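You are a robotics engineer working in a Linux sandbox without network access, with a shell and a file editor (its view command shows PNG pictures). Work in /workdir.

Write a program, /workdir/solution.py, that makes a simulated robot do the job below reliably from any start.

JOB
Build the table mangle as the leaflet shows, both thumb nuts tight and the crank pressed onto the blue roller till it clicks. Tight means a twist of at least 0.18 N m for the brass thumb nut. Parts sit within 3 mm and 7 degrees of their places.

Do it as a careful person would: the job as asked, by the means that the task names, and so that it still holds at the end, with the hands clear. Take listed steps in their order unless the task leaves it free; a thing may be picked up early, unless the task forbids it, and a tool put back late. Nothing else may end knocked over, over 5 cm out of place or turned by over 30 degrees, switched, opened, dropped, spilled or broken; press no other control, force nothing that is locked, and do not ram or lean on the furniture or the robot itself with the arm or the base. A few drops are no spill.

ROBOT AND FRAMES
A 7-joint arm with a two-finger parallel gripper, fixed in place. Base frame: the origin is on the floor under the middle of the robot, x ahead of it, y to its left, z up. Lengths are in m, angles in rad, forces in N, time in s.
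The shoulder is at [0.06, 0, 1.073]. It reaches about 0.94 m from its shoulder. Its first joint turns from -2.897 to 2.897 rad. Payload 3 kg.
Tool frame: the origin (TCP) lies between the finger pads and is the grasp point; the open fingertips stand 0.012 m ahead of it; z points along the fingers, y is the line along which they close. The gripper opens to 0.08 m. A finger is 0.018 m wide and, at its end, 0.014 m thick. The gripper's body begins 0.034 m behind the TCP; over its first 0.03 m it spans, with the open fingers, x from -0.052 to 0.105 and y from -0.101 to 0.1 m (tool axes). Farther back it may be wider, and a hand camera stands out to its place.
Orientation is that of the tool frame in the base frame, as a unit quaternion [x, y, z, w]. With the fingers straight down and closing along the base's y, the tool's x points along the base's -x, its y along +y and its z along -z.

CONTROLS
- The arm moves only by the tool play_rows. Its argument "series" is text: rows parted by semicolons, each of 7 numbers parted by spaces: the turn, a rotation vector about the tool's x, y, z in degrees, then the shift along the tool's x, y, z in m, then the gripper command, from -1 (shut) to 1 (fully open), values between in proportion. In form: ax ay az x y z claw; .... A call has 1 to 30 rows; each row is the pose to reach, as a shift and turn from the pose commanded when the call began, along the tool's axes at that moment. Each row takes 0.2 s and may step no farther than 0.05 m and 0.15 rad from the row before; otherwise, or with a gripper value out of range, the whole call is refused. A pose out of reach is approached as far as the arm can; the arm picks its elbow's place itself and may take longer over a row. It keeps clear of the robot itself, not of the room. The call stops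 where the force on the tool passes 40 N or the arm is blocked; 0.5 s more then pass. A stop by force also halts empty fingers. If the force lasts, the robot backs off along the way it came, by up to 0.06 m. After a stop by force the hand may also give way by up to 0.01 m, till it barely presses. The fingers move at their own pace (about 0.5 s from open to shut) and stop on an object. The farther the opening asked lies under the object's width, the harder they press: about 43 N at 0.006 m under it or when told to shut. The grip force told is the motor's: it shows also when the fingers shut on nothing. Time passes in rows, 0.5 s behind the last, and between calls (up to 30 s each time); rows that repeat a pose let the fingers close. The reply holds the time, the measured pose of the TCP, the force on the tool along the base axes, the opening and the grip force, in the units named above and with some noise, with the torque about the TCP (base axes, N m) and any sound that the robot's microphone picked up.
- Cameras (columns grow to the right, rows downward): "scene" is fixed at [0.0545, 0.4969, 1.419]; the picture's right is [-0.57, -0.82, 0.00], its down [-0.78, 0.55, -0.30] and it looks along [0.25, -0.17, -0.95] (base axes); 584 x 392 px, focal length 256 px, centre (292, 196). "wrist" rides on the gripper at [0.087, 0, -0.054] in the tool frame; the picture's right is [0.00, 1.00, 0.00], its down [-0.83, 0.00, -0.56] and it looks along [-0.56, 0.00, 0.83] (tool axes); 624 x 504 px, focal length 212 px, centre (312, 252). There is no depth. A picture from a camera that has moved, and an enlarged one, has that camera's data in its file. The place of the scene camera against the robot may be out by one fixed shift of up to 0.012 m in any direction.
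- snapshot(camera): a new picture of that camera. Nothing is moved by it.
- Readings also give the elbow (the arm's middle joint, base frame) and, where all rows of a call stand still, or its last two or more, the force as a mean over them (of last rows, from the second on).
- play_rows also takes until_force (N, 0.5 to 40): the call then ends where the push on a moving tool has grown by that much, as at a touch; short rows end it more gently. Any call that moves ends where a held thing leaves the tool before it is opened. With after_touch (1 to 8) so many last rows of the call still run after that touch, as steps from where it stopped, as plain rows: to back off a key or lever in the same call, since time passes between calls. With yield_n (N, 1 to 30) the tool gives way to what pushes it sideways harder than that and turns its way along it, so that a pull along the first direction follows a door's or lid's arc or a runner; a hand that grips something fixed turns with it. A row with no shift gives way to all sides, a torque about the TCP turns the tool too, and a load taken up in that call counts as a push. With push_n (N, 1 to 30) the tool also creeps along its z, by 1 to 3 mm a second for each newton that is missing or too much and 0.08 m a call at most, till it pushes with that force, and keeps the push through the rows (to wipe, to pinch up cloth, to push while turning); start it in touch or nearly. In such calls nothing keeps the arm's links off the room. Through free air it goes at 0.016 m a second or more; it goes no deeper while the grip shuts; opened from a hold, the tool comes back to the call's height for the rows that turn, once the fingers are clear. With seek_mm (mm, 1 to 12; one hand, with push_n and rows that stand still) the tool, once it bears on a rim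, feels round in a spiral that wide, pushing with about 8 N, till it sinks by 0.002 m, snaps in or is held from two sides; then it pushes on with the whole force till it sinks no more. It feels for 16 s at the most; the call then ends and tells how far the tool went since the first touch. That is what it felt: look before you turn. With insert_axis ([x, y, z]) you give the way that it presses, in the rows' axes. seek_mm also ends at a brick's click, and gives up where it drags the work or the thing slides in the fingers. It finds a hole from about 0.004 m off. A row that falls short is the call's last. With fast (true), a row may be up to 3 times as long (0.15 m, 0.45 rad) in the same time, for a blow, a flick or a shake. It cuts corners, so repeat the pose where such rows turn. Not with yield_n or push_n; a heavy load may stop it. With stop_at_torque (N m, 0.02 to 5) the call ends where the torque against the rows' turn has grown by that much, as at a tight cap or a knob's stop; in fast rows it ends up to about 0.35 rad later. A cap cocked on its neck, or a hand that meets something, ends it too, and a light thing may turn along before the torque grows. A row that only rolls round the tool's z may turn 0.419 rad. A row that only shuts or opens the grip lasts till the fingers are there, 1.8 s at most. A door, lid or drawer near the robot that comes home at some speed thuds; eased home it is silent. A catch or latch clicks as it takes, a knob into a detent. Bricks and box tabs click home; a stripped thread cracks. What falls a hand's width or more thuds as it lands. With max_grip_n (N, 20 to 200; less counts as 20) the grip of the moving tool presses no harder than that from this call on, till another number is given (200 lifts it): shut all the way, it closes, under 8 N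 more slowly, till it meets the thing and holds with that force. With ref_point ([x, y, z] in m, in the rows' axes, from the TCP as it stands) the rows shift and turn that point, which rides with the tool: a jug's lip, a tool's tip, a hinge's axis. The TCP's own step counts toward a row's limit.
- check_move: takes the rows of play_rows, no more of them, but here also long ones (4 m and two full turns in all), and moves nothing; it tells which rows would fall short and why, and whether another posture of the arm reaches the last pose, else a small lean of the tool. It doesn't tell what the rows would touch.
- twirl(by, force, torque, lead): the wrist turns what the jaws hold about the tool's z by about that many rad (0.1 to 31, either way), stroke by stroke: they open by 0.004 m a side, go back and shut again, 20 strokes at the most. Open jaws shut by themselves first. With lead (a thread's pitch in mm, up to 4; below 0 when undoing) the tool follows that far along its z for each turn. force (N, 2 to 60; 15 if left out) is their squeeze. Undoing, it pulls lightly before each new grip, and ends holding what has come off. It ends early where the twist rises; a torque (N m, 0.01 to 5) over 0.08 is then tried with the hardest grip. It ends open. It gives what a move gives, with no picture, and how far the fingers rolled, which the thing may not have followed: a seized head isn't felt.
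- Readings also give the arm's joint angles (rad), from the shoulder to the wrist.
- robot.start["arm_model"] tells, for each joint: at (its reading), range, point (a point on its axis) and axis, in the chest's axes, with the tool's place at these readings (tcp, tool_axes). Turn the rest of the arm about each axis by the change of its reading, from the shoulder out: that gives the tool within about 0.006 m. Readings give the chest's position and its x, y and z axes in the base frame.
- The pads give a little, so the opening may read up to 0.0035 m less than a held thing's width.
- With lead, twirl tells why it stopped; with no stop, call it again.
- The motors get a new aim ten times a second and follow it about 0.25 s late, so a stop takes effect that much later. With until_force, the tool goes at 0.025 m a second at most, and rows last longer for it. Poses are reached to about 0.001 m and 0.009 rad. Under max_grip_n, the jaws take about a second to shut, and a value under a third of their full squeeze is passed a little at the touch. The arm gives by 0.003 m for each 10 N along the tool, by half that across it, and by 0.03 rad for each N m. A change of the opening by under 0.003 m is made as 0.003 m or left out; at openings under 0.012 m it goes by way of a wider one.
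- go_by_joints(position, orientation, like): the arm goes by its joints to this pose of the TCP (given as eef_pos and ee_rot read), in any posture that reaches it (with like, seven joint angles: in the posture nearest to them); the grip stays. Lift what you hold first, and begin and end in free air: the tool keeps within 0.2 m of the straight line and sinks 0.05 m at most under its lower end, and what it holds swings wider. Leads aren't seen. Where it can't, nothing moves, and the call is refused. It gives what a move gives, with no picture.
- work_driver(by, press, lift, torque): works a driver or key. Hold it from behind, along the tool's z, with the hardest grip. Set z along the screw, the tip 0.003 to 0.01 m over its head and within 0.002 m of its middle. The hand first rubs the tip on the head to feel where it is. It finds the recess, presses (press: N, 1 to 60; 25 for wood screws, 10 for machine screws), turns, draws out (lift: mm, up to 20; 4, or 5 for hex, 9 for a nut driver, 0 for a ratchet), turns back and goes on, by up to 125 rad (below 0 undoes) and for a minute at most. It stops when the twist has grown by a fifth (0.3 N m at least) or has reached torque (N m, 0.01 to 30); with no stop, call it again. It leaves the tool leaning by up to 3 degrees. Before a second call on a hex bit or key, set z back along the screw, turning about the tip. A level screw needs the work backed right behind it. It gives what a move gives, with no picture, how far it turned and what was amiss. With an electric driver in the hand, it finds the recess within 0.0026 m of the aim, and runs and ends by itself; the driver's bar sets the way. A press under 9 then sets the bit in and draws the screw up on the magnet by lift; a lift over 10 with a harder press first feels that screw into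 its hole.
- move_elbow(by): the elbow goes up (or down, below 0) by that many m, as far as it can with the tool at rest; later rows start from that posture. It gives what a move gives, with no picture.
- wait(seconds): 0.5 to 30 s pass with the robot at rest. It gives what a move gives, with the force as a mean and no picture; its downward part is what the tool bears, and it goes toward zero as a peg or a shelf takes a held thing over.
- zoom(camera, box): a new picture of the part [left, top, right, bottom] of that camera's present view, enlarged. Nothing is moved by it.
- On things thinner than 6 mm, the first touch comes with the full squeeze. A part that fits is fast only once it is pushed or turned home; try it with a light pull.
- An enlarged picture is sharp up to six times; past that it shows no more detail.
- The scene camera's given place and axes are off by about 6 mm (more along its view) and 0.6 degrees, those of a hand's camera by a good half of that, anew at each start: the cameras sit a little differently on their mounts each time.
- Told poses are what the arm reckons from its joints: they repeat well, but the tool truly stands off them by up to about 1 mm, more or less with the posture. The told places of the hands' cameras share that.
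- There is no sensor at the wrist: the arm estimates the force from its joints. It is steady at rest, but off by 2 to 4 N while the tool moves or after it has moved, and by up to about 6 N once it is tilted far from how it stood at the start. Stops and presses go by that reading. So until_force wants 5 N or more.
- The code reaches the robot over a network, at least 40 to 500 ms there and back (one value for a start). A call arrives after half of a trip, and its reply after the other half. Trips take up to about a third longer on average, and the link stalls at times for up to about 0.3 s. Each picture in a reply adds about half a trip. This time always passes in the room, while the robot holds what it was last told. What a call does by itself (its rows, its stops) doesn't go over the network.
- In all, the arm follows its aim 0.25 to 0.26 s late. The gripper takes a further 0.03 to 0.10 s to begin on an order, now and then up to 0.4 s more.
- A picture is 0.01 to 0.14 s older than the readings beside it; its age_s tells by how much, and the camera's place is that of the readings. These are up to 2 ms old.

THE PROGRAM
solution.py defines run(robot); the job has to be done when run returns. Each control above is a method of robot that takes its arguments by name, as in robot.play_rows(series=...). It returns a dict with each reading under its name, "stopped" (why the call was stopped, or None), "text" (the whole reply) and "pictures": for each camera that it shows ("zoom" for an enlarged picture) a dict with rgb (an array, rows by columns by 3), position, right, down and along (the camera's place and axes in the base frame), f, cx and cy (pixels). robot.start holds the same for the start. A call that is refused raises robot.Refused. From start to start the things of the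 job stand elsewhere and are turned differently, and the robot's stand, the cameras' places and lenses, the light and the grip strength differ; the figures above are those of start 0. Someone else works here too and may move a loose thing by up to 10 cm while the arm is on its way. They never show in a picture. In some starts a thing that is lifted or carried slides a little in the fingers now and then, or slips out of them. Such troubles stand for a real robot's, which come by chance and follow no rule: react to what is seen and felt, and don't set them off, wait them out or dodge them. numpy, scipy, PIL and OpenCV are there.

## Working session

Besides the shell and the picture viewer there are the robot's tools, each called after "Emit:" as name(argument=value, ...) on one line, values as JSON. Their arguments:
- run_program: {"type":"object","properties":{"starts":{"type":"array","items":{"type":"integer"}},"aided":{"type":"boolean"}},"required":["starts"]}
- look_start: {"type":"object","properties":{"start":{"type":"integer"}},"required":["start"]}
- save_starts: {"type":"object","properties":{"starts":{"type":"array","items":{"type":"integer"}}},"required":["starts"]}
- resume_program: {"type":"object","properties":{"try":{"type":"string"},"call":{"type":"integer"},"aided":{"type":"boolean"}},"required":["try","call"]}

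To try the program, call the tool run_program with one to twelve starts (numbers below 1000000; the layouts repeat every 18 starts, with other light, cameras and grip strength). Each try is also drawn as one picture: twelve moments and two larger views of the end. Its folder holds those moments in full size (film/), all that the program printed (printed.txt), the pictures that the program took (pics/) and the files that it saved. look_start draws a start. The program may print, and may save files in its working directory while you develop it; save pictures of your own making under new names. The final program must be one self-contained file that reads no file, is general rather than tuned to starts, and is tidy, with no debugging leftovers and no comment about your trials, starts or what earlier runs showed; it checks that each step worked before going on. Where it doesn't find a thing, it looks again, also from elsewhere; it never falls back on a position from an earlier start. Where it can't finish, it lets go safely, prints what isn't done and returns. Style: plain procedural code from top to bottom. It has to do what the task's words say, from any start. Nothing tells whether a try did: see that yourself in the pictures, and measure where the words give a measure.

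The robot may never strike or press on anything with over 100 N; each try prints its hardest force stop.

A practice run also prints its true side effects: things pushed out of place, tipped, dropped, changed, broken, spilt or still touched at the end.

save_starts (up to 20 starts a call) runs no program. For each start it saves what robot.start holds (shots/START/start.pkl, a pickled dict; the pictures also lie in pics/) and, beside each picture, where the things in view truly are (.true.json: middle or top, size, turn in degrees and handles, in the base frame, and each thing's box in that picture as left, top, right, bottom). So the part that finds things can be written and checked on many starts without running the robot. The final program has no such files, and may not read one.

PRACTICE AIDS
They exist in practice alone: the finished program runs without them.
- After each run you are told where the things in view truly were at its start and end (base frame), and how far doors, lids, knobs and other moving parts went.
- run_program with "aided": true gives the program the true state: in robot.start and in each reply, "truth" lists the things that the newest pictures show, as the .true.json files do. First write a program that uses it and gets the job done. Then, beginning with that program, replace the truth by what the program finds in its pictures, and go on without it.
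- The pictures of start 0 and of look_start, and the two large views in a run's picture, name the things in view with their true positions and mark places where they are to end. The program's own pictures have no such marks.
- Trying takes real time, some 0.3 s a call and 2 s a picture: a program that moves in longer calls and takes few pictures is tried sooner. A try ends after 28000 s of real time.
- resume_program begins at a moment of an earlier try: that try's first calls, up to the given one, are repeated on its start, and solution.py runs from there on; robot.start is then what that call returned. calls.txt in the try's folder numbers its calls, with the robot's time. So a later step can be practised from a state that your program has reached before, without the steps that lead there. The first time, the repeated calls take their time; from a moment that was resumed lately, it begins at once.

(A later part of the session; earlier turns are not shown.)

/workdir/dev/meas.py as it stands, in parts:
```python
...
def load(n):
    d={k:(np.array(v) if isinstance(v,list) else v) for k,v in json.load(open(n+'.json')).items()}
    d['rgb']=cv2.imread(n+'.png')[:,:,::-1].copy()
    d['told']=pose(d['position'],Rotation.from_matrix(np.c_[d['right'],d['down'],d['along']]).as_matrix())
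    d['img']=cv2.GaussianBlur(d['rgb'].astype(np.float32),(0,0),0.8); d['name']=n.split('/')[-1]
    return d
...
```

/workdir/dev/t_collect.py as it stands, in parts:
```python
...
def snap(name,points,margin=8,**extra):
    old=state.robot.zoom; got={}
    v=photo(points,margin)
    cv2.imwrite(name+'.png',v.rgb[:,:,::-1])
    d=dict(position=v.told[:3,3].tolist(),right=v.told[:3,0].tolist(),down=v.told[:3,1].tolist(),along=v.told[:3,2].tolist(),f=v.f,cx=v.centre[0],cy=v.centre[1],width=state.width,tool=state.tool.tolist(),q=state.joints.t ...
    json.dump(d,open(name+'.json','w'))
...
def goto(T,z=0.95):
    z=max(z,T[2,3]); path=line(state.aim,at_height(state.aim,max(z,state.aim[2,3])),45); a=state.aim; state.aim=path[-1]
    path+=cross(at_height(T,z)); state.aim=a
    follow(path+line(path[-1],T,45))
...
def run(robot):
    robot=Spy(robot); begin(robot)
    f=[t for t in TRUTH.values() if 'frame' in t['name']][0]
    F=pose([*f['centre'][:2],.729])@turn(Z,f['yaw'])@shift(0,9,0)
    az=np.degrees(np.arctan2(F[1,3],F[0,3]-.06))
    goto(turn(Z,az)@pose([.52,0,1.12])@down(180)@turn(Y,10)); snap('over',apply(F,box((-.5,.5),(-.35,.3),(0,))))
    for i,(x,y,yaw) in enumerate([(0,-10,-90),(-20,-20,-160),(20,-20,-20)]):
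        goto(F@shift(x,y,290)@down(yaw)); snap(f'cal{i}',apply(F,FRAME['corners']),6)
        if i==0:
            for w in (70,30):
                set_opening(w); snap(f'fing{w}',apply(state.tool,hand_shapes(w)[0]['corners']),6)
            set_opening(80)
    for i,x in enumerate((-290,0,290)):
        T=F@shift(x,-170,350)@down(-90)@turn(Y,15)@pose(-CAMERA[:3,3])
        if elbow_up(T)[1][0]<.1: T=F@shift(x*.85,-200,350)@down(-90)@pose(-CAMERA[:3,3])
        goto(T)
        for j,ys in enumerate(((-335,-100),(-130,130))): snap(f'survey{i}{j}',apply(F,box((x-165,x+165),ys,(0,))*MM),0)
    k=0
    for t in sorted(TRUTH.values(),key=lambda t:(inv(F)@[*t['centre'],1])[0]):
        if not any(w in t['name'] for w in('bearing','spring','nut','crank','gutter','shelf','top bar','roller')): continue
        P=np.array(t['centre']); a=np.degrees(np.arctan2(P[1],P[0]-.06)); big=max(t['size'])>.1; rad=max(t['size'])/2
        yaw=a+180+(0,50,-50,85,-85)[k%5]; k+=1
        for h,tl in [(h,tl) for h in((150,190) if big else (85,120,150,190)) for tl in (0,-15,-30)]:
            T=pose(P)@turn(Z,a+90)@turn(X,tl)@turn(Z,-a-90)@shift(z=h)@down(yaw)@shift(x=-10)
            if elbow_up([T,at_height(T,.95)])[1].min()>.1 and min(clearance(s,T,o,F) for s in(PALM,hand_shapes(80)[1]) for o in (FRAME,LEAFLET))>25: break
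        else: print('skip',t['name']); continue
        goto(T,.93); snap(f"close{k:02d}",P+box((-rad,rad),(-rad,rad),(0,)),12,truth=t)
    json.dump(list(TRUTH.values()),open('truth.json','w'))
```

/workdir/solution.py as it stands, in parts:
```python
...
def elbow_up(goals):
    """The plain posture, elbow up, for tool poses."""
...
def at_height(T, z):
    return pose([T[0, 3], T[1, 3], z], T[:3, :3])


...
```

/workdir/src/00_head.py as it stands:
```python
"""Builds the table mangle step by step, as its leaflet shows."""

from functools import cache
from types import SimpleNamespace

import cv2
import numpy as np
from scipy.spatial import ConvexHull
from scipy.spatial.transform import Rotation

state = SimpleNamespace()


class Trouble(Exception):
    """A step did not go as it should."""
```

```bash
cd /workdir && python -c "
import json
t=json.load(open('runs/009_start18/truth.json'))
for x in t: print(x)
"; cat dev/lay.py; python dev/lay.py | head -60; ls runs/009_start18 runs/004_start7
```

```text
{'name': 'table mangle frame', 'centre': [0.483, 0.525, 0.808], 'size': [0.236, 0.118, 0.158], 'yaw': -45.0, 'tilt': 0, 'foot_top_z': [0.729, 0.887]}
{'name': 'mangle gutter', 'centre': [0.407, 0.332, 0.737], 'size': [0.184, 0.056, 0.016], 'yaw': -172.0, 'tilt': 0, 'foot_top_z': [0.729, 0.745]}
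{'name': 'plain roller', 'centre': [0.721, 0.318, 0.748], 'size': [0.038, 0.038, 0.232], 'yaw': -133.0, 'tilt': 90, 'foot_top_z': [0.729, 0.767]}
{'name': 'drive roller', 'centre': [0.676, 0.257, 0.748], 'size': [0.038, 0.038, 0.255], 'yaw': -137.0, 'tilt': 90, 'foot_top_z': [0.729, 0.767]}
{'name': 'brass bearing', 'centre': [0.231, 0.585, 0.736], 'size': [0.023, 0.028, 0.014], 'yaw': 159.0, 'tilt': 0, 'foot_top_z': [0.729, 0.743]}
{'name': 'black bearing', 'centre': [0.153, 0.683, 0.745], 'size': [0.023, 0.028, 0.024], 'yaw': 179.0, 'tilt': 0, 'foot_top_z': [0.733, 0.757]}
{'name': 'coil spring', 'centre': [0.325, 0.608, 0.741], 'size': [0.018, 0.018, 0.024], 'yaw': -45.0, 'tilt': 0, 'foot_top_z': [0.729, 0.753]}
{'name': 'brass bearing', 'centre': [0.226, 0.409, 0.736], 'size': [0.023, 0.028, 0.014], 'yaw': 44.0, 'tilt': 0, 'foot_top_z': [0.729, 0.743]}
{'name': 'black bearing', 'centre': [0.124, 0.734, 0.741], 'size': [0.023, 0.028, 0.024], 'yaw': 31.0, 'tilt': 0, 'foot_top_z': [0.729, 0.753]}
{'name': 'coil spring', 'centre': [0.081, 0.653, 0.741], 'size': [0.018, 0.018, 0.024], 'yaw': 24.0, 'tilt': 0, 'foot_top_z': [0.729, 0.753]}
{'name': 'mangle top bar', 'centre': [0.298, 0.759, 0.742], 'size': [0.224, 0.058, 0.026], 'yaw': -39.0, 'tilt': 0, 'foot_top_z': [0.729, 0.755]}
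{'name': 'feed shelf', 'centre': [0.148, 0.559, 0.757], 'size': [0.17, 0.044, 0.056], 'yaw': -45.0, 'tilt': 0, 'foot_top_z': [0.729, 0.785]}
{'name': 'brass thumb nut', 'centre': [0.069, 0.711, 0.73], 'size': [0.026, 0.026, 0.016], 'yaw': 50.0, 'tilt': 42, 'foot_top_z': [0.713, 0.748]}
{'name': 'brass thumb nut', 'centre': [0.302, 0.552, 0.737], 'size': [0.026, 0.026, 0.016], 'yaw': -6.0, 'tilt': 0, 'foot_top_z': [0.729, 0.745]}
{'name': 'black roller crank', 'centre': [0.508, 0.134, 0.74], 'size': [0.078, 0.022, 0.064], 'yaw': -172.0, 'tilt': 87, 'foot_top_z': [0.724, 0.756]}
{'name': 'grey work board', 'centre': [0.431, 0.431, 0.732], 'size': [0.88, 0.34, 0.025], 'yaw': -45.0, 'tilt': 0, 'foot_top_z': [0.72, 0.745]}
{'name': 'folded orange tee', 'centre': [0.403, 1.061, 0.76], 'size': [0.189, 0.229, 0.021], 'yaw': -44.0, 'tilt': 0, 'foot_top_z': [0.75, 0.771]}
import pickle, json, numpy as np
for s in range(18):
    T={}
    for cam in ['scene','wrist']:
        for t in json.load(open(f'shots/{s}/pics/000_{cam}.true.json'))['things']:
            T[(t['name'],tuple(t['centre']))]=t
    F=[t for t in T.values() if 'frame' in t['name']][0]
    a=np.radians(F['yaw']); R=np.array([[np.cos(a),np.sin(a)],[-np.sin(a),np.cos(a)]])
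    print('==',s,F['centre'],F['yaw'],'robot at',np.round(R@(np.array([0.06,0])-F['centre'][:2]),3), len(T))
    o=[]
    for k in sorted(T):
        t=T[k]
        if t is F or 'board' in k[0]: continue
        q=R@(np.array(t['centre'][:2])-F['centre'][:2])
        n=''.join(w[:2] for w in t['name'].split()[-2:])
        y=(t['yaw']-F['yaw']+180)%360-180
        o.append(f"{n}({q[0]*1000:.0f},{q[1]*1000:.0f},{t['centre'][2]*1000-729:.0f};{y:.0f}"+(f" T{t['tilt']}" if t['tilt'] and not(t['tilt']==90 and 'ro' in n[2:]) else '')+")")
    print('  ',' '.join(o))
== 0 [0.483, 0.525, 0.808] -45.0 robot at [ 0.072 -0.67 ] 15
   blbe(-402,-106,12;76) blbe(-345,-122,16;-136) rocr(294,-259,11;-127 T87) brbe(-100,-264,7;89) brbe(-221,-136,7;-156) thnu(-424,-161,1;95 T42) thnu(-147,-109,8;39) cosp(-375,-194,12;69) cosp(-170,-53,12;0) drro(326,-53,19;-92) fesh(-261,-213,28;0) magu(83,-190,8;-127) toba(-296,35,13;6) plro(315,22,19;-88)
== 1 [0.518, 0.49, 0.808] -45.0 robot at [ 0.023 -0.67 ] 16
   blbe(-40,-205,12;65) blbe(-113,-95,12;126) rocr(-33,-275,6;-172 T89) brbe(-347,-76,7;-60) brbe(-269,-79,7;25) thnu(-332,-255,8;-114) cosp(-327,-188,12;119) cosp(-170,-52,12;0) drro(327,-52,19;-91) fesh(-196,-224,28;-143) magu(134,-219,8;91) male(-4,186,124;-1) toba(-265,22,13;0) plro(315,23,19;-88)
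== 2 [0.613, 0.03, 0.808] -90.0 robot at [ 0.03  -0.553] 16
   blbe(-319,-288,7;-94 T25) blbe(-393,-151,12;-103) rocr(123,-123,10;97 T89) brbe(26,-250,7;157) brbe(-267,-147,7;135) thnu(-274,-286,1;-171 T42) thnu(-397,-68,8;65) cosp(-212,-145,12;168) cosp(-170,-53,12;0) drro(326,-53,19;-92) fesh(-260,-213,28;0) magu(-57,-160,8;172) toba(-265,22,13;0) plro(315,22,19;-88)
== 3 [0.491, 0.515, 0.808] -44.0 robot at [ 0.048 -0.67 ] 16
   blbe(-196,-268,12;120) blbe(-102,-186,12;67) rocr(284,-122,10;-12 T89) brbe(-219,-94,7;41) brbe(-154,-134,7;-79) thnu(-352,-128,8;-135) thnu(-393,-79,8;-126) cosp(-208,-159,12;-141) cosp(-171,-52,12;0) drro(326,-56,19;-92) fesh(-318,-241,28;-159) magu(8,-209,8;55) toba(-266,23,13;0) plro(315,19,19;-88)
== 4 [0.342, 0.525, 0.808] -45.0 robot at [ 0.172 -0.571] 16
   blbe(-409,-170,12;154) blbe(-293,-255,12;158) rocr(260,-110,10;-169 T89) brbe(-147,-147,7;6) brbe(24,-270,7;-8) thnu(-346,-218,8;-19) thnu(-231,-177,8;-7) cosp(-207,-272,12;56) cosp(-170,-53,12;0) drro(326,-53,19;-92) fesh(-93,-249,28;9) magu(-1,-173,8;0) toba(-265,22,13;0) plro(315,22,19;-88)
== 5 [0.491, 0.517, 0.808] -45.0 robot at [ 0.061 -0.67 ] 16
   blbe(-315,-283,9;-137 T21) blbe(-218,-286,7;-61 T27) rocr(326,-200,10;-124 T89) brbe(-151,-252,7;71) brbe(-129,-170,7;-110) thnu(-228,-98,8;20) thnu(-264,-48,8;67) cosp(-408,-120,12;-165) cosp(-170,-53,12;0) drro(327,-55,19;-92) fesh(-342,-211,28;-7) magu(106,-209,8;61) toba(-265,23,13;0) plro(315,20,19;-89)
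== 6 [0.412, 0.596, 0.808] -45.0 robot at [ 0.173 -0.67 ] 16
   blbe(-136,-240,12;-19) blbe(-104,-159,12;-139) rocr(214,-166,10;-25 T89) brbe(-331,-72,7;-72) brbe(-104,-91,7;106) thnu(-341,-264,8;-116) thnu(-240,-286,1;-24 T42) cosp(-177,-231,12;167) cosp(-187,-59,12;-102) drro(327,-52,19;-91) fesh(-346,-201,28;-172) magu(-11,-208,8;83) toba(-265,22,13;0) plro(315,23,19;-88)
== 7 [0.663, -0.001, 0.808] -91.0 robot at [ 0.01  -0.603] 16
   blbe(-133,-138,12;157) blbe(-303,-95,12;-83) rocr(266,-181,10;88 T89) brbe(35,-246,7;-180) brbe(-312,-179,7;-58) thnu(-102,-250,8;34) thnu(-367,-55,8;178) cosp(-376,-224,12;-64) cosp(-170,-53,12;0) drro(326,-52,19;-92) fesh(-230,-171,28;-90) magu(0,-173,8;0) toba(-246,64,13;0) plro(315,22,19;-88)
== 8 [0.483, 0.455, 0.808] -45.0 robot at [ 0.023 -0.621] 16
   blbe(-228,-286,7;119 T27) blbe(-11,-221,12;-18) rocr(289,-271,6;-169 T89) brbe(-314,-270,7;-173) brbe(-146,-194,7;97) thnu(-382,-218,8;-83) thnu(-322,-49,8;111) cosp(-170,-54,12;0) cosp(-80,-121,12;159) drro(327,-54,19;-91) fesh(-260,-214,28;0) magu(122,-231,8;-10) toba(-308,76,12;150 T6) plro(315,21,19;-88)
== 9 [0.521, 0.412, 0.808] -44.0 robot at [-0.045 -0.617] 16
   blbe(-323,-165,12;1) blbe(-418,-28,10;135 T25) rocr(172,-98,10;179 T89) brbe(-231,-155,7;-19) brbe(10,-234,7;75) thnu(-409,-148,8;-2) thnu(-83,-110,8;133) cosp(-304,-48,12;142) cosp(-171,-51,12;0) drro(326,-55,19;-92) fesh(-323,-230,28;9) magu(-2,-173,8;0) toba(-265,25,13;0) plro(316,20,19;-89)
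== 10 [0.49, 0.52, 0.808] -46.0 robot at [ 0.075 -0.671] 16
   blbe(-322,-298,3;100 T90) blbe(-187,-92,12;77) rocr(137,-121,10;-77 T89) brbe(-353,-154,7;15) brbe(-229,-145,7;-23) thnu(-132,-234,8;-176) thnu(-89,-99,8;-30) cosp(-170,-53,12;0) cosp(-45,-113,12;55) drro(326,-52,19;-92) fesh(-259,-214,28;0) magu(164,-224,8;14) toba(-245,16,13;171) plro(315,22,19;-88)
== 11 [0.411, -0.459, 0.808] -135.0 robot at [-0.076 -0.573] 15
   blbe(-392,-178,12;0) blbe(-421,-19,9;-121 T22) rocr(378,-137,10;103 T89) brbe(-35,-286,3;-165 T23) brbe(-257,-151,7;171) thnu(-150,-117,8;-83) thnu(-303,-158,8;-53) cosp(-334,-288,-1;-179 T90) cosp(-171,-52,12;0) drro(326,-54,19;-92) fesh(-221,-216,28;-178) magu(150,-167,8;-153) toba(-265,23,13;0) plro(315,21,19;-89)
== 12 [0.518, 0.49, 0.808] -45.0 robot at [ 0.023 -0.67 ] 16
   blbe(-144,-288,8;-169 T20) blbe(-58,-190,12;38) rocr(348,-177,10;-101 T89) brbe(-330,-161,7;57) brbe(32,-240,7;-96) thnu(-424,-165,3;95 T90) thnu(-82,-257,8;-114) cosp(-349,-58,12;161) cosp(-170,-52,12;0) drro(327,-52,19;-92) fesh(-271,-257,28;0) magu(156,-208,8;-119) toba(-265,22,13;0) plro(315,23,19;-89)
== 13 [0.448, 0.561, 0.808] -45.0 robot at [ 0.122 -0.671] 16
   blbe(-214,-257,12;97) blbe(-120,-175,12;144) rocr(41,-249,10;3 T89) brbe(-306,-53,7;104) brbe(95,-95,7;-17) thnu(-384,-52,8;112) thnu(-105,-247,8;-144) cosp(-170,-54,12;0) cosp(-62,-95,12;141) drro(327,-54,19;-92) fesh(-337,-213,28;20) magu(68,-181,8;-173) toba(-265,22,13;0) plro(315,22,19;-88)
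== 14 [0.373, 0.483, 0.808] -44.0 robot at [ 0.11  -0.565] 16
   blbe(-353,-226,12;-50) blbe(-263,-188,12;-69) rocr(70,-102,10;-1 T89) brbe(-410,-183,7;-138) brbe(1,-233,7;122) thnu(-401,-64,8;25) thnu(-355,-50,8;0) cosp(-170,-51,12;0) drro(326,-56,19;-92) fesh(-135,-249,28;-10) magu(-1,-173,8;0) male(20,240,124;-5) toba(-264,24,13;0) plro(316,20,19;-88)
== 15 [0.483, 0.525, 0.808] -45.0 robot at [ 0.072 -0.67 ] 16
   blbe(-396,-132,12;-23) blbe(-158,-237,12;118) rocr(267,-132,10;176 T89) brbe(-98,-281,4;22 T22) brbe(8,-238,7;-160) thnu(-250,-219,8;32) thnu(-237,-148,8;76) cosp(-41,-272,12;32) cosp(-170,-53,12;0) drro(326,-53,19;-92) fesh(-385,-185,24;-179 T4) magu(-0,-173,8;0) toba(-265,22,13;0) plro(315,22,19;-89)
== 16 [0.518, 0.419, 0.808] -45.0 robot at [-0.028 -0.62 ] 15
   blbe(-280,-61,12;-133) blbe(-88,-172,12;102) rocr(267,-228,10;79 T89) brbe(-166,-284,3;-105 T27) brbe(-230,-122,7;5) thnu(-425,-163,3;82 T90) thnu(-78,-233,8;114) cosp(-139,-190,12;-152) cosp(-170,-52,12;0) drro(327,-52,19;-92) fesh(-284,-219,28;36) magu(-4,-110,8;0) toba(-265,22,13;0) plro(315,23,19;-89)
== 17 [0.472, -0.456, 0.808] -135.0 robot at [-0.031 -0.614] 16
   blbe(-36,-203,12;-171) blbe(-123,-247,12;-11) rocr(62,-140,10;63 T89) brbe(-94,-165,7;154) brbe(-267,-89,7;128) thnu(-321,-44,8;112) thnu(-405,-43,8;172) cosp(-170,-52,12;0) cosp(-397,-113,12;-77) drro(327,-55,19;-92) fesh(-309,-189,28;-178) magu(173,-201,8;-94) toba(-264,23,13;0) plro(315,20,19;-88)
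runs/004_start7:
calls.txt
fa.json
fa.png
fb.json
fb.png
fc.json
fc.png
fd.json
fd.png
fe.json
fe.png
ff.json
ff.png
fg.json
fg.png
fh.json
fh.png
film
film.png
leaf00.json
leaf00.png
leaf01.json
leaf01.png
leaf02.json
leaf02.png
leaf03.json
leaf03.png
leaf04.json
leaf04.png
leaf05.json
leaf05.png
leaf06.json
leaf06.png
leaf07.json
leaf07.png
leaf08.json
leaf08.png
leaf09.json
leaf09.png
leaf10.json
leaf10.png
leaf11.json
leaf11.png
p_bar.json
p_bar.png
p_black.json
p_black.png
p_brass.json
p_brass.png
p_crank.json
p_crank.png
p_drive.json
p_drive.png
p_gutter.json
p_gutter.png
p_nut.json
p_nut.png
p_shelf.json
p_shelf.png
p_spring.json
p_spring.png
pics
printed.txt
solution.py

runs/009_start18:
cal0.json
cal0.png
cal1.json
cal1.png
cal2.json
cal2.png
calls.txt
close01.json
close01.png
close02.json
close02.png
close03.json
close03.png
close04.json
close04.png
close05.json
close05.png
close06.json
close06.png
close07.json
close07.png
close08.json
close08.png
close09.json
close09.png
close10.json
close10.png
close11.json
close11.png
close12.json
close12.png
close13.json
close13.png
close14.json
close14.png
film
film.png
fing30.json
fing30.png
fing70.json
fing70.png
over.json
over.png
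pics
printed.txt
solution.py
survey00.json
survey00.png
survey01.json
survey01.png
survey10.json
survey10.png
survey11.json
survey11.png
survey20.json
survey20.png
survey21.json
survey21.png
truth.json
```

View /workdir/start0/pics/000_scene.png

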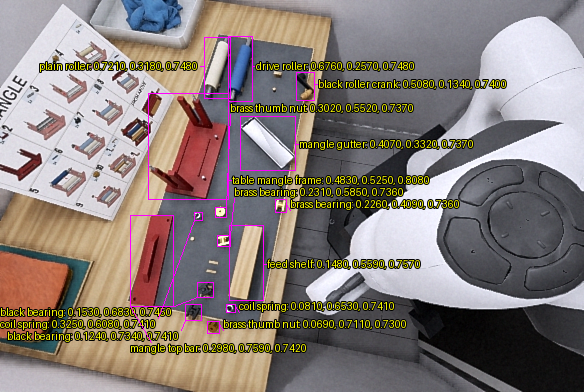

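```bash
cd /workdir && cat dev/tile.py && python dev/tile.py dev/t.png 4 0.75 0 runs/004_start7/leaf0[0-9].png runs/004_start7/leaf1[01].png && cat dev/meas.py
```

```text
import sys,cv2,numpy as np
# usage: tile.py out cols scale flip files...
out,cols,sc,flip=sys.argv[1],int(sys.argv[2]),float(sys.argv[3]),int(sys.argv[4])
ims=[]
for f in sys.argv[5:]:
    i=cv2.imread(f)
    if flip: i=i[::-1,::-1].copy()
    i=cv2.resize(i,None,fx=sc,fy=sc,interpolation=cv2.INTER_AREA if sc<1 else cv2.INTER_CUBIC)
    cv2.putText(i,f.split('/')[-1][:-4],(4,16),0,0.5,(0,255,255),1)
    ims.append(i)
h=max(i.shape[0] for i in ims);w=max(i.shape[1] for i in ims)
rows=(len(ims)+cols-1)//cols
M=np.zeros((rows*h,cols*w,3),np.uint8)
for k,i in enumerate(ims): M[k//cols*h:k//cols*h+i.shape[0],k%cols*w:k%cols*w+i.shape[1]]=i
cv2.imwrite(out,M)
import sys,json,glob
exec(open('/workdir/src/00_head.py').read()); exec(open('/workdir/src/10_geom.py').read())
np.set_printoptions(precision=2,suppress=True,linewidth=170)
def load(n):
    d={k:(np.array(v) if isinstance(v,list) else v) for k,v in json.load(open(n+'.json')).items()}
    d['rgb']=cv2.imread(n+'.png')[:,:,::-1].copy()
    d['told']=pose(d['position'],Rotation.from_matrix(np.c_[d['right'],d['down'],d['along']]).as_matrix())
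    d['img']=cv2.GaussianBlur(d['rgb'].astype(np.float32),(0,0),0.8); d['name']=n.split('/')[-1]
    return d
def sample(img,uv):
    uv=(uv-0.5).astype(np.float32)
    return cv2.remap(img,uv[...,0],uv[...,1],cv2.INTER_LINEAR,borderMode=cv2.BORDER_REPLICATE)
def offsets(img,uv,nrm,reach):
    s=np.arange(-reach-2,reach+3); tan=np.c_[-nrm[:,1],nrm[:,0]]
    line=uv[:,None]+s[None,:,None]*nrm[:,None]
    prof=sum(sample(img,line+k*tan[:,None]) for k in(-2,0,2))/3
    g=np.linalg.norm(prof[:,2:]-prof[:,:-2],axis=2)/2
    a,b,c=g[:,:-2],g[:,1:-1],g[:,2:]; s=s[2:-2]
    lev=prof[:,2:-2].mean(2)+25
    sc=((b>=a)&(b>c))*np.minimum(b/lev,0.15)*np.exp(-0.5*(s/(0.6*reach))**2)
    k=sc.argmax(1); i=np.arange(len(k)); a,b,c=a[i,k],b[i,k],c[i,k]
    return s[k]+np.clip(0.5*(a-c)/np.minimum(a-2*b+c,-1e-6),-.5,.5), b/lev[i,k]*(sc[i,k]>0)
def observe(shape,T,v,C,reach_mm,screens=()):
    idx=seen_edges(shape,T,C[:3,3],screens)
    P=apply(T,shape['p'][idx]); Q=apply(inv(C),P); t=shape['along'][idx]@T[:3,:3].T@C[:3,:3]
    uv=Q[:,:2]/Q[:,2:]*v['f']+[v['cx'],v['cy']]
    h,w=v['img'].shape[:2]; ok=(Q[:,2]>.02)&(uv[:,0]>5)&(uv[:,1]>5)&(uv[:,0]<w-5)&(uv[:,1]<h-5)
    idx,P,Q,t,uv=idx[ok],P[ok],Q[ok],t[ok],uv[ok]
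    if len(idx)<3: return None
    d=unit(t[:,:2]-Q[:,:2]/Q[:,2:]*t[:,2:]); n=np.c_[-d[:,1],d[:,0]]
    reach=int(max(3,reach_mm*MM*v['f']/np.median(Q[:,2])))
    off,g=offsets(v['img'],uv,n,reach)
    G=np.c_[n,-(n*Q[:,:2]).sum(1)/Q[:,2]]*(v['f']/Q[:,2:])   # d px / d cam point
    return dict(idx=idx,P=P,Q=Q,uv=uv,n=n,off=off,g=g,G=G,Gw=G@C[:3,:3].T,reach=reach)
def bundle(shape,T,views,M,reaches,mount=True,st_sig=(0.4e-3,np.radians(.06)),groups=None,prior=(1,1,1,1,1,1),ST=None,screens=None):
    keys=[tuple(np.round(v['position'],2)) for v in views]; st=[]; sid=[]
    for v in views:
        for i,u in enumerate(st):
            if distance(u,v['told'])[0]<1 and distance(u,v['told'])[1]<.3: sid.append(i);break
        else: st.append(v['told']); sid.append(len(st)-1)
    D=np.zeros((len(st),6)) if ST is None else ST
    ng=0 if groups is None else groups.shape[2]; n=12+6*len(st)+ng; T0=T
    for it,rm in enumerate(reaches):
        H=np.zeros((n,n)); b=np.zeros(n); obs=[]
        for v,s in zip(views,sid):
            C=nudge(v['told'],D[s])@M
            o=observe(shape,T,v,C,rm,screens(v,C) if screens else ()); obs.append(o)
            if o is None: continue
            o['C']=C
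            J=np.zeros((len(o['idx']),n))
            J[:,:3]=o['Gw']; J[:,3:6]=np.cross(o['P']-T[:3,3],o['Gw'])
            J[:,6:9]=-o['G']; J[:,9:12]=-np.cross(o['Q'],o['G'])
            J[:,12+6*s:15+6*s]=-o['Gw']; J[:,15+6*s:18+6*s]=-np.cross(o['P']-C[:3,3],o['Gw'])
            if ng: J[:,-ng:]=np.einsum('ij,ijk->ik',o['Gw']@T[:3,:3],groups[o['idx']])
            w=np.clip(o['g']/0.05,0,1)*(o['g']>0.012)/(1+(o['off']/(0.4*o['reach']))**2)/2**2
            H+=J.T@(J*w[:,None]); b+=J.T@(w*o['off'])
        sig=np.r_[prior,[4e-3]*3+[np.radians(.5)]*3 if mount else [1e-7]*6,np.tile([st_sig[0]]*3+[st_sig[1]]*3,len(st))]
        e=np.r_[gap(T,T0),gap(M,np.eye(4)) if mount else np.zeros(6),D.ravel()]
        if ng: sig=np.r_[sig,[2e-3 if it==len(reaches)-1 else 1e-8]*ng]; e=np.r_[e,np.zeros(ng)]
        d=np.linalg.solve(H+np.diag(sig**-2.),b-e/sig**2)
        if not(ng and it==len(reaches)-1):
            T=nudge(T,d[:6]); M=M@nudge(np.eye(4),d[6:12]); D=D+d[12:12+6*len(st)].reshape(-1,6)
    cov=np.sqrt(np.diag(np.linalg.inv(H+np.diag(sig**-2.))))
    return dict(T=T,M=M,D=D,obs=obs,dg=d[-ng:]/MM if ng else None,sg=cov[-ng:]/MM if ng else None,cov=cov)
def draw(v,o):
    im=v['rgb'][:,:,::-1].copy()
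    if o is not None:
        for uv,n,off,g in zip(o['uv'],o['n'],o['off'],o['g']):
            c=(0,255,0) if g>0.012 and abs(off)<1.5 else (0,0,255) if g<=0.012 else (255,0,255)
            cv2.circle(im,tuple(int(round(x*8)) for x in uv-.5),8,c,-1,cv2.LINE_AA,3)
    cv2.putText(im,v['name'],(4,16),0,.5,(0,255,255),1); return im
def sheet(ims,cols,sc=1,out='/workdir/dev/t.png'):
    ims=[cv2.resize(i,None,fx=sc,fy=sc,interpolation=cv2.INTER_AREA) for i in ims]
    while len(ims)%cols: ims.append(ims[0]*0)
    cv2.imwrite(out,np.vstack([np.hstack(ims[i:i+cols]) for i in range(0,len(ims),cols)]))
def dims_fit(build,dims,step,T,views,M,free,rounds=4,first=(4,3,2,1.5,1,1),fine=(1,.7,.7),**kw):
    "build(dims)->(solids,holes); derivative of the sample points by re-solving on the perturbed solids"
    D=None
    for r in range(rounds):
        so,ho=build(dims); shape=make_shape(so,step,ho); groups=np.zeros((len(shape['p']),3,len(free)))
        V=np.vstack(so)*MM
        # each sample lies on a segment between two vertices
        seg=[]; k0=0
        for s in so:
            pts=s*MM
            for a,b,n1,n2 in hull_of(pts)[1]:
                seg.append((k0+np.abs(pts-a).sum(1).argmin(),k0+np.abs(pts-b).sum(1).argmin()))
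            k0+=len(s)
        seg=np.array(seg); A,B=V[seg[:,0]],V[seg[:,1]]; L=B-A
        own=[];fr=[];dist=[]
        for p in shape['p']:
            t=np.clip(((p-A)*L).sum(1)/(L*L).sum(1),0,1); dd=np.linalg.norm(A+t[:,None]*L-p,axis=1); j=dd.argmin(); own.append(j);fr.append(t[j]);dist.append(dd[j])
        own=np.array(own);fr=np.array(fr)[:,None];hole=np.array(dist)>1e-6
        for g,k in enumerate(free):
            d2=dict(dims); d2[k]+=0.01; so2,ho2=build(d2); dV=(np.vstack(so2)*MM-V)/(0.01*MM)
            groups[:,:,g]=dV[seg[own,0]]*(1-fr)+dV[seg[own,1]]*fr
            for i in np.flatnonzero(hole):
                j=np.argmin([np.linalg.norm(shape['p'][i]/MM-h[0]) for h in ho]); sp=unit(shape['p'][i]/MM-ho[j][0])
                groups[i,:,g]=((np.array(ho2[j][0])-ho[j][0])+(ho2[j][2]-ho[j][2])*sp)/0.01
        res=bundle(shape,T,views,M,first if r==0 else fine,groups=groups,ST=D,**kw); T,M,D=res['T'],res['M'],res['D']
        for k,d in zip(free,res['dg']): dims[k]+=d
    print(' '.join(f"{k}={dims[k]:.2f}({s:.2f})" for k,s in zip(free,res['sg'])))
    res['shape']=shape
    return res
```

View /workdir/dev/t.png

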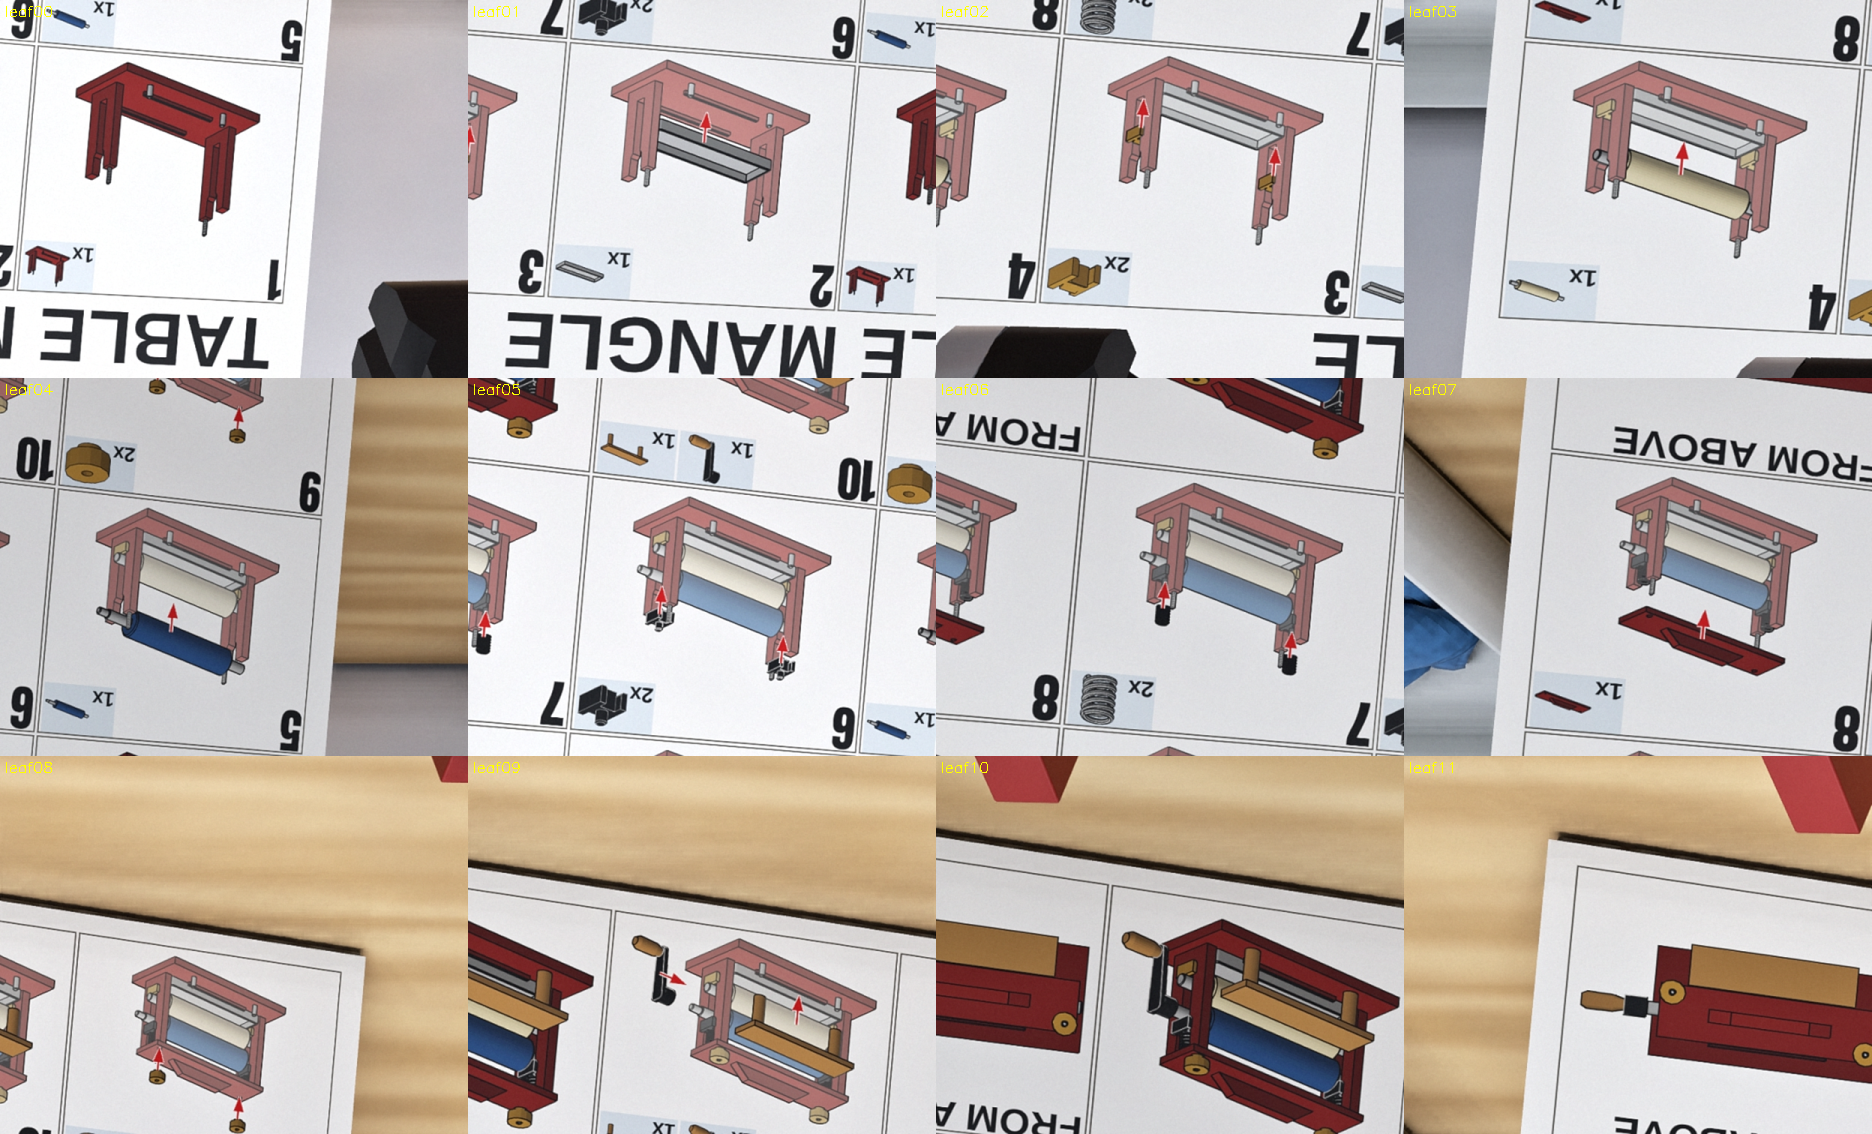

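```bash
cd /workdir && python dev/tile.py dev/t.png 3 1 0 runs/009_start18/{over,cal0,cal1,fing30,survey00,survey01,survey10,survey20,survey21}.png; cat runs/009_start18/calls.txt | head -12
```

```text
1 3.9 s play_rows
2 4.1 s zoom
3 6.8 s play_rows
4 7.0 s zoom
5 8.2 s play_rows
6 8.5 s zoom
7 9.8 s play_rows
8 10.0 s zoom
9 11.4 s play_rows
10 14.9 s play_rows
11 15.2 s zoom
12 20.9 s play_rows
```

View /workdir/dev/t.png

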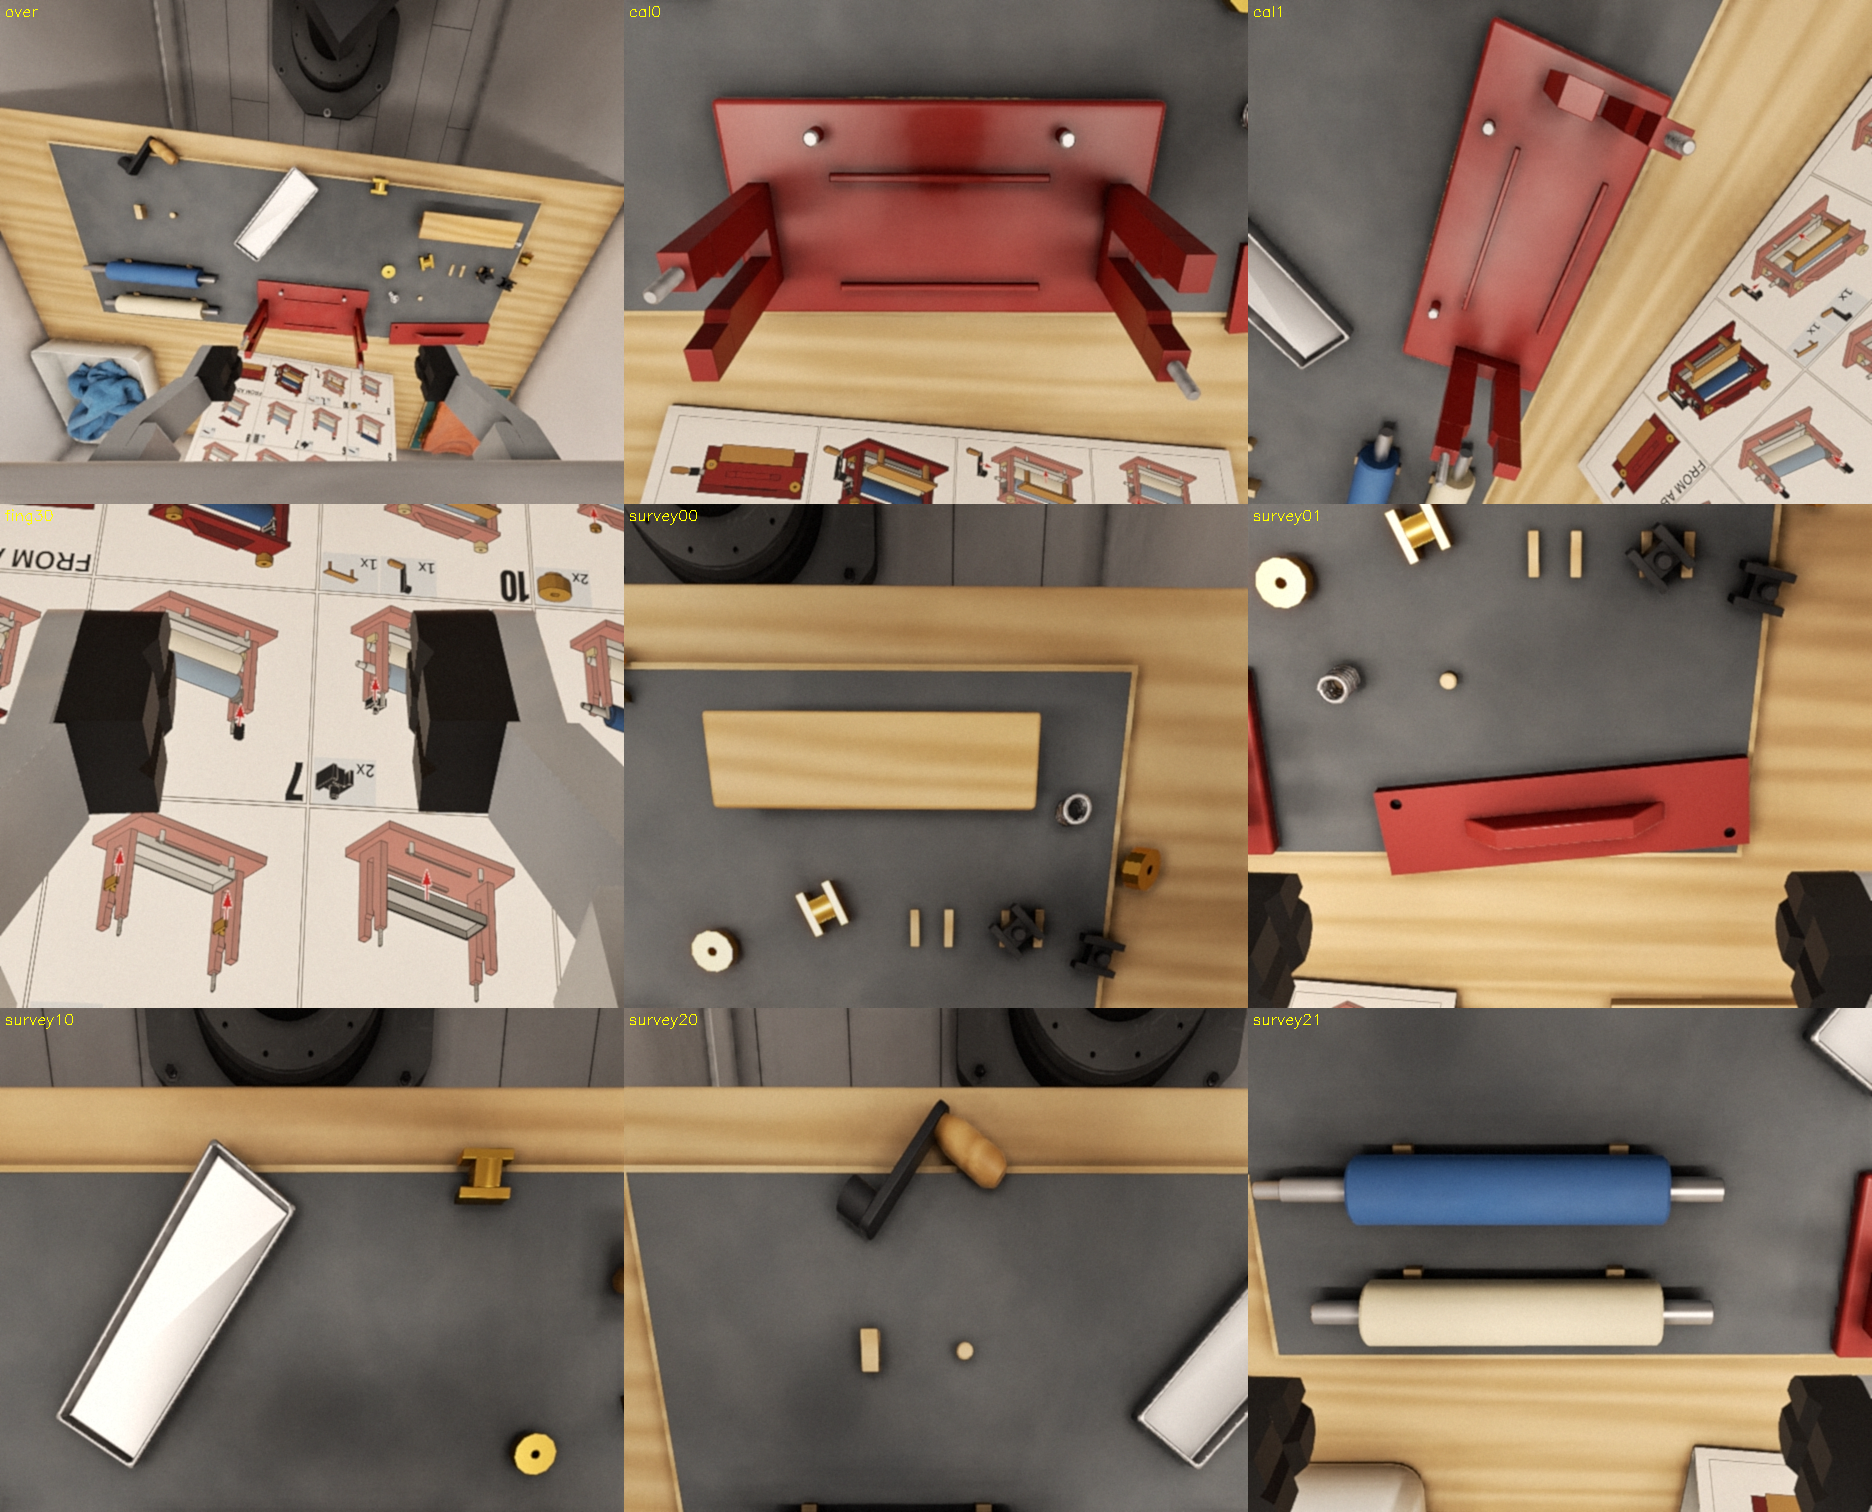

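```bash
cd /workdir && python - <<'E'
s=open('dev/t_collect.py').read()
s=s.replace("elbow_up([T,at_height(T,.95)])[1].min()>.1","elbow_up([T,at_height(T,max(.93,T[2,3]))])[1].min()>.1")
s=s.replace("        goto(T,.93); snap(","        try: goto(T,.93)\n        except Trouble as e: print(e); break\n        snap(")
s=s.replace("'top bar','roller')): continue","'top bar','roller')): continue\n        if 'roller' in t['name'] and 'crank' not in t['name'] and k%2: continue")
open('dev/t_collect.py','w').write(s)
E
cat src/[0-4]*.py dev/t_collect.py > solution.py
```

```text
(no output)
```

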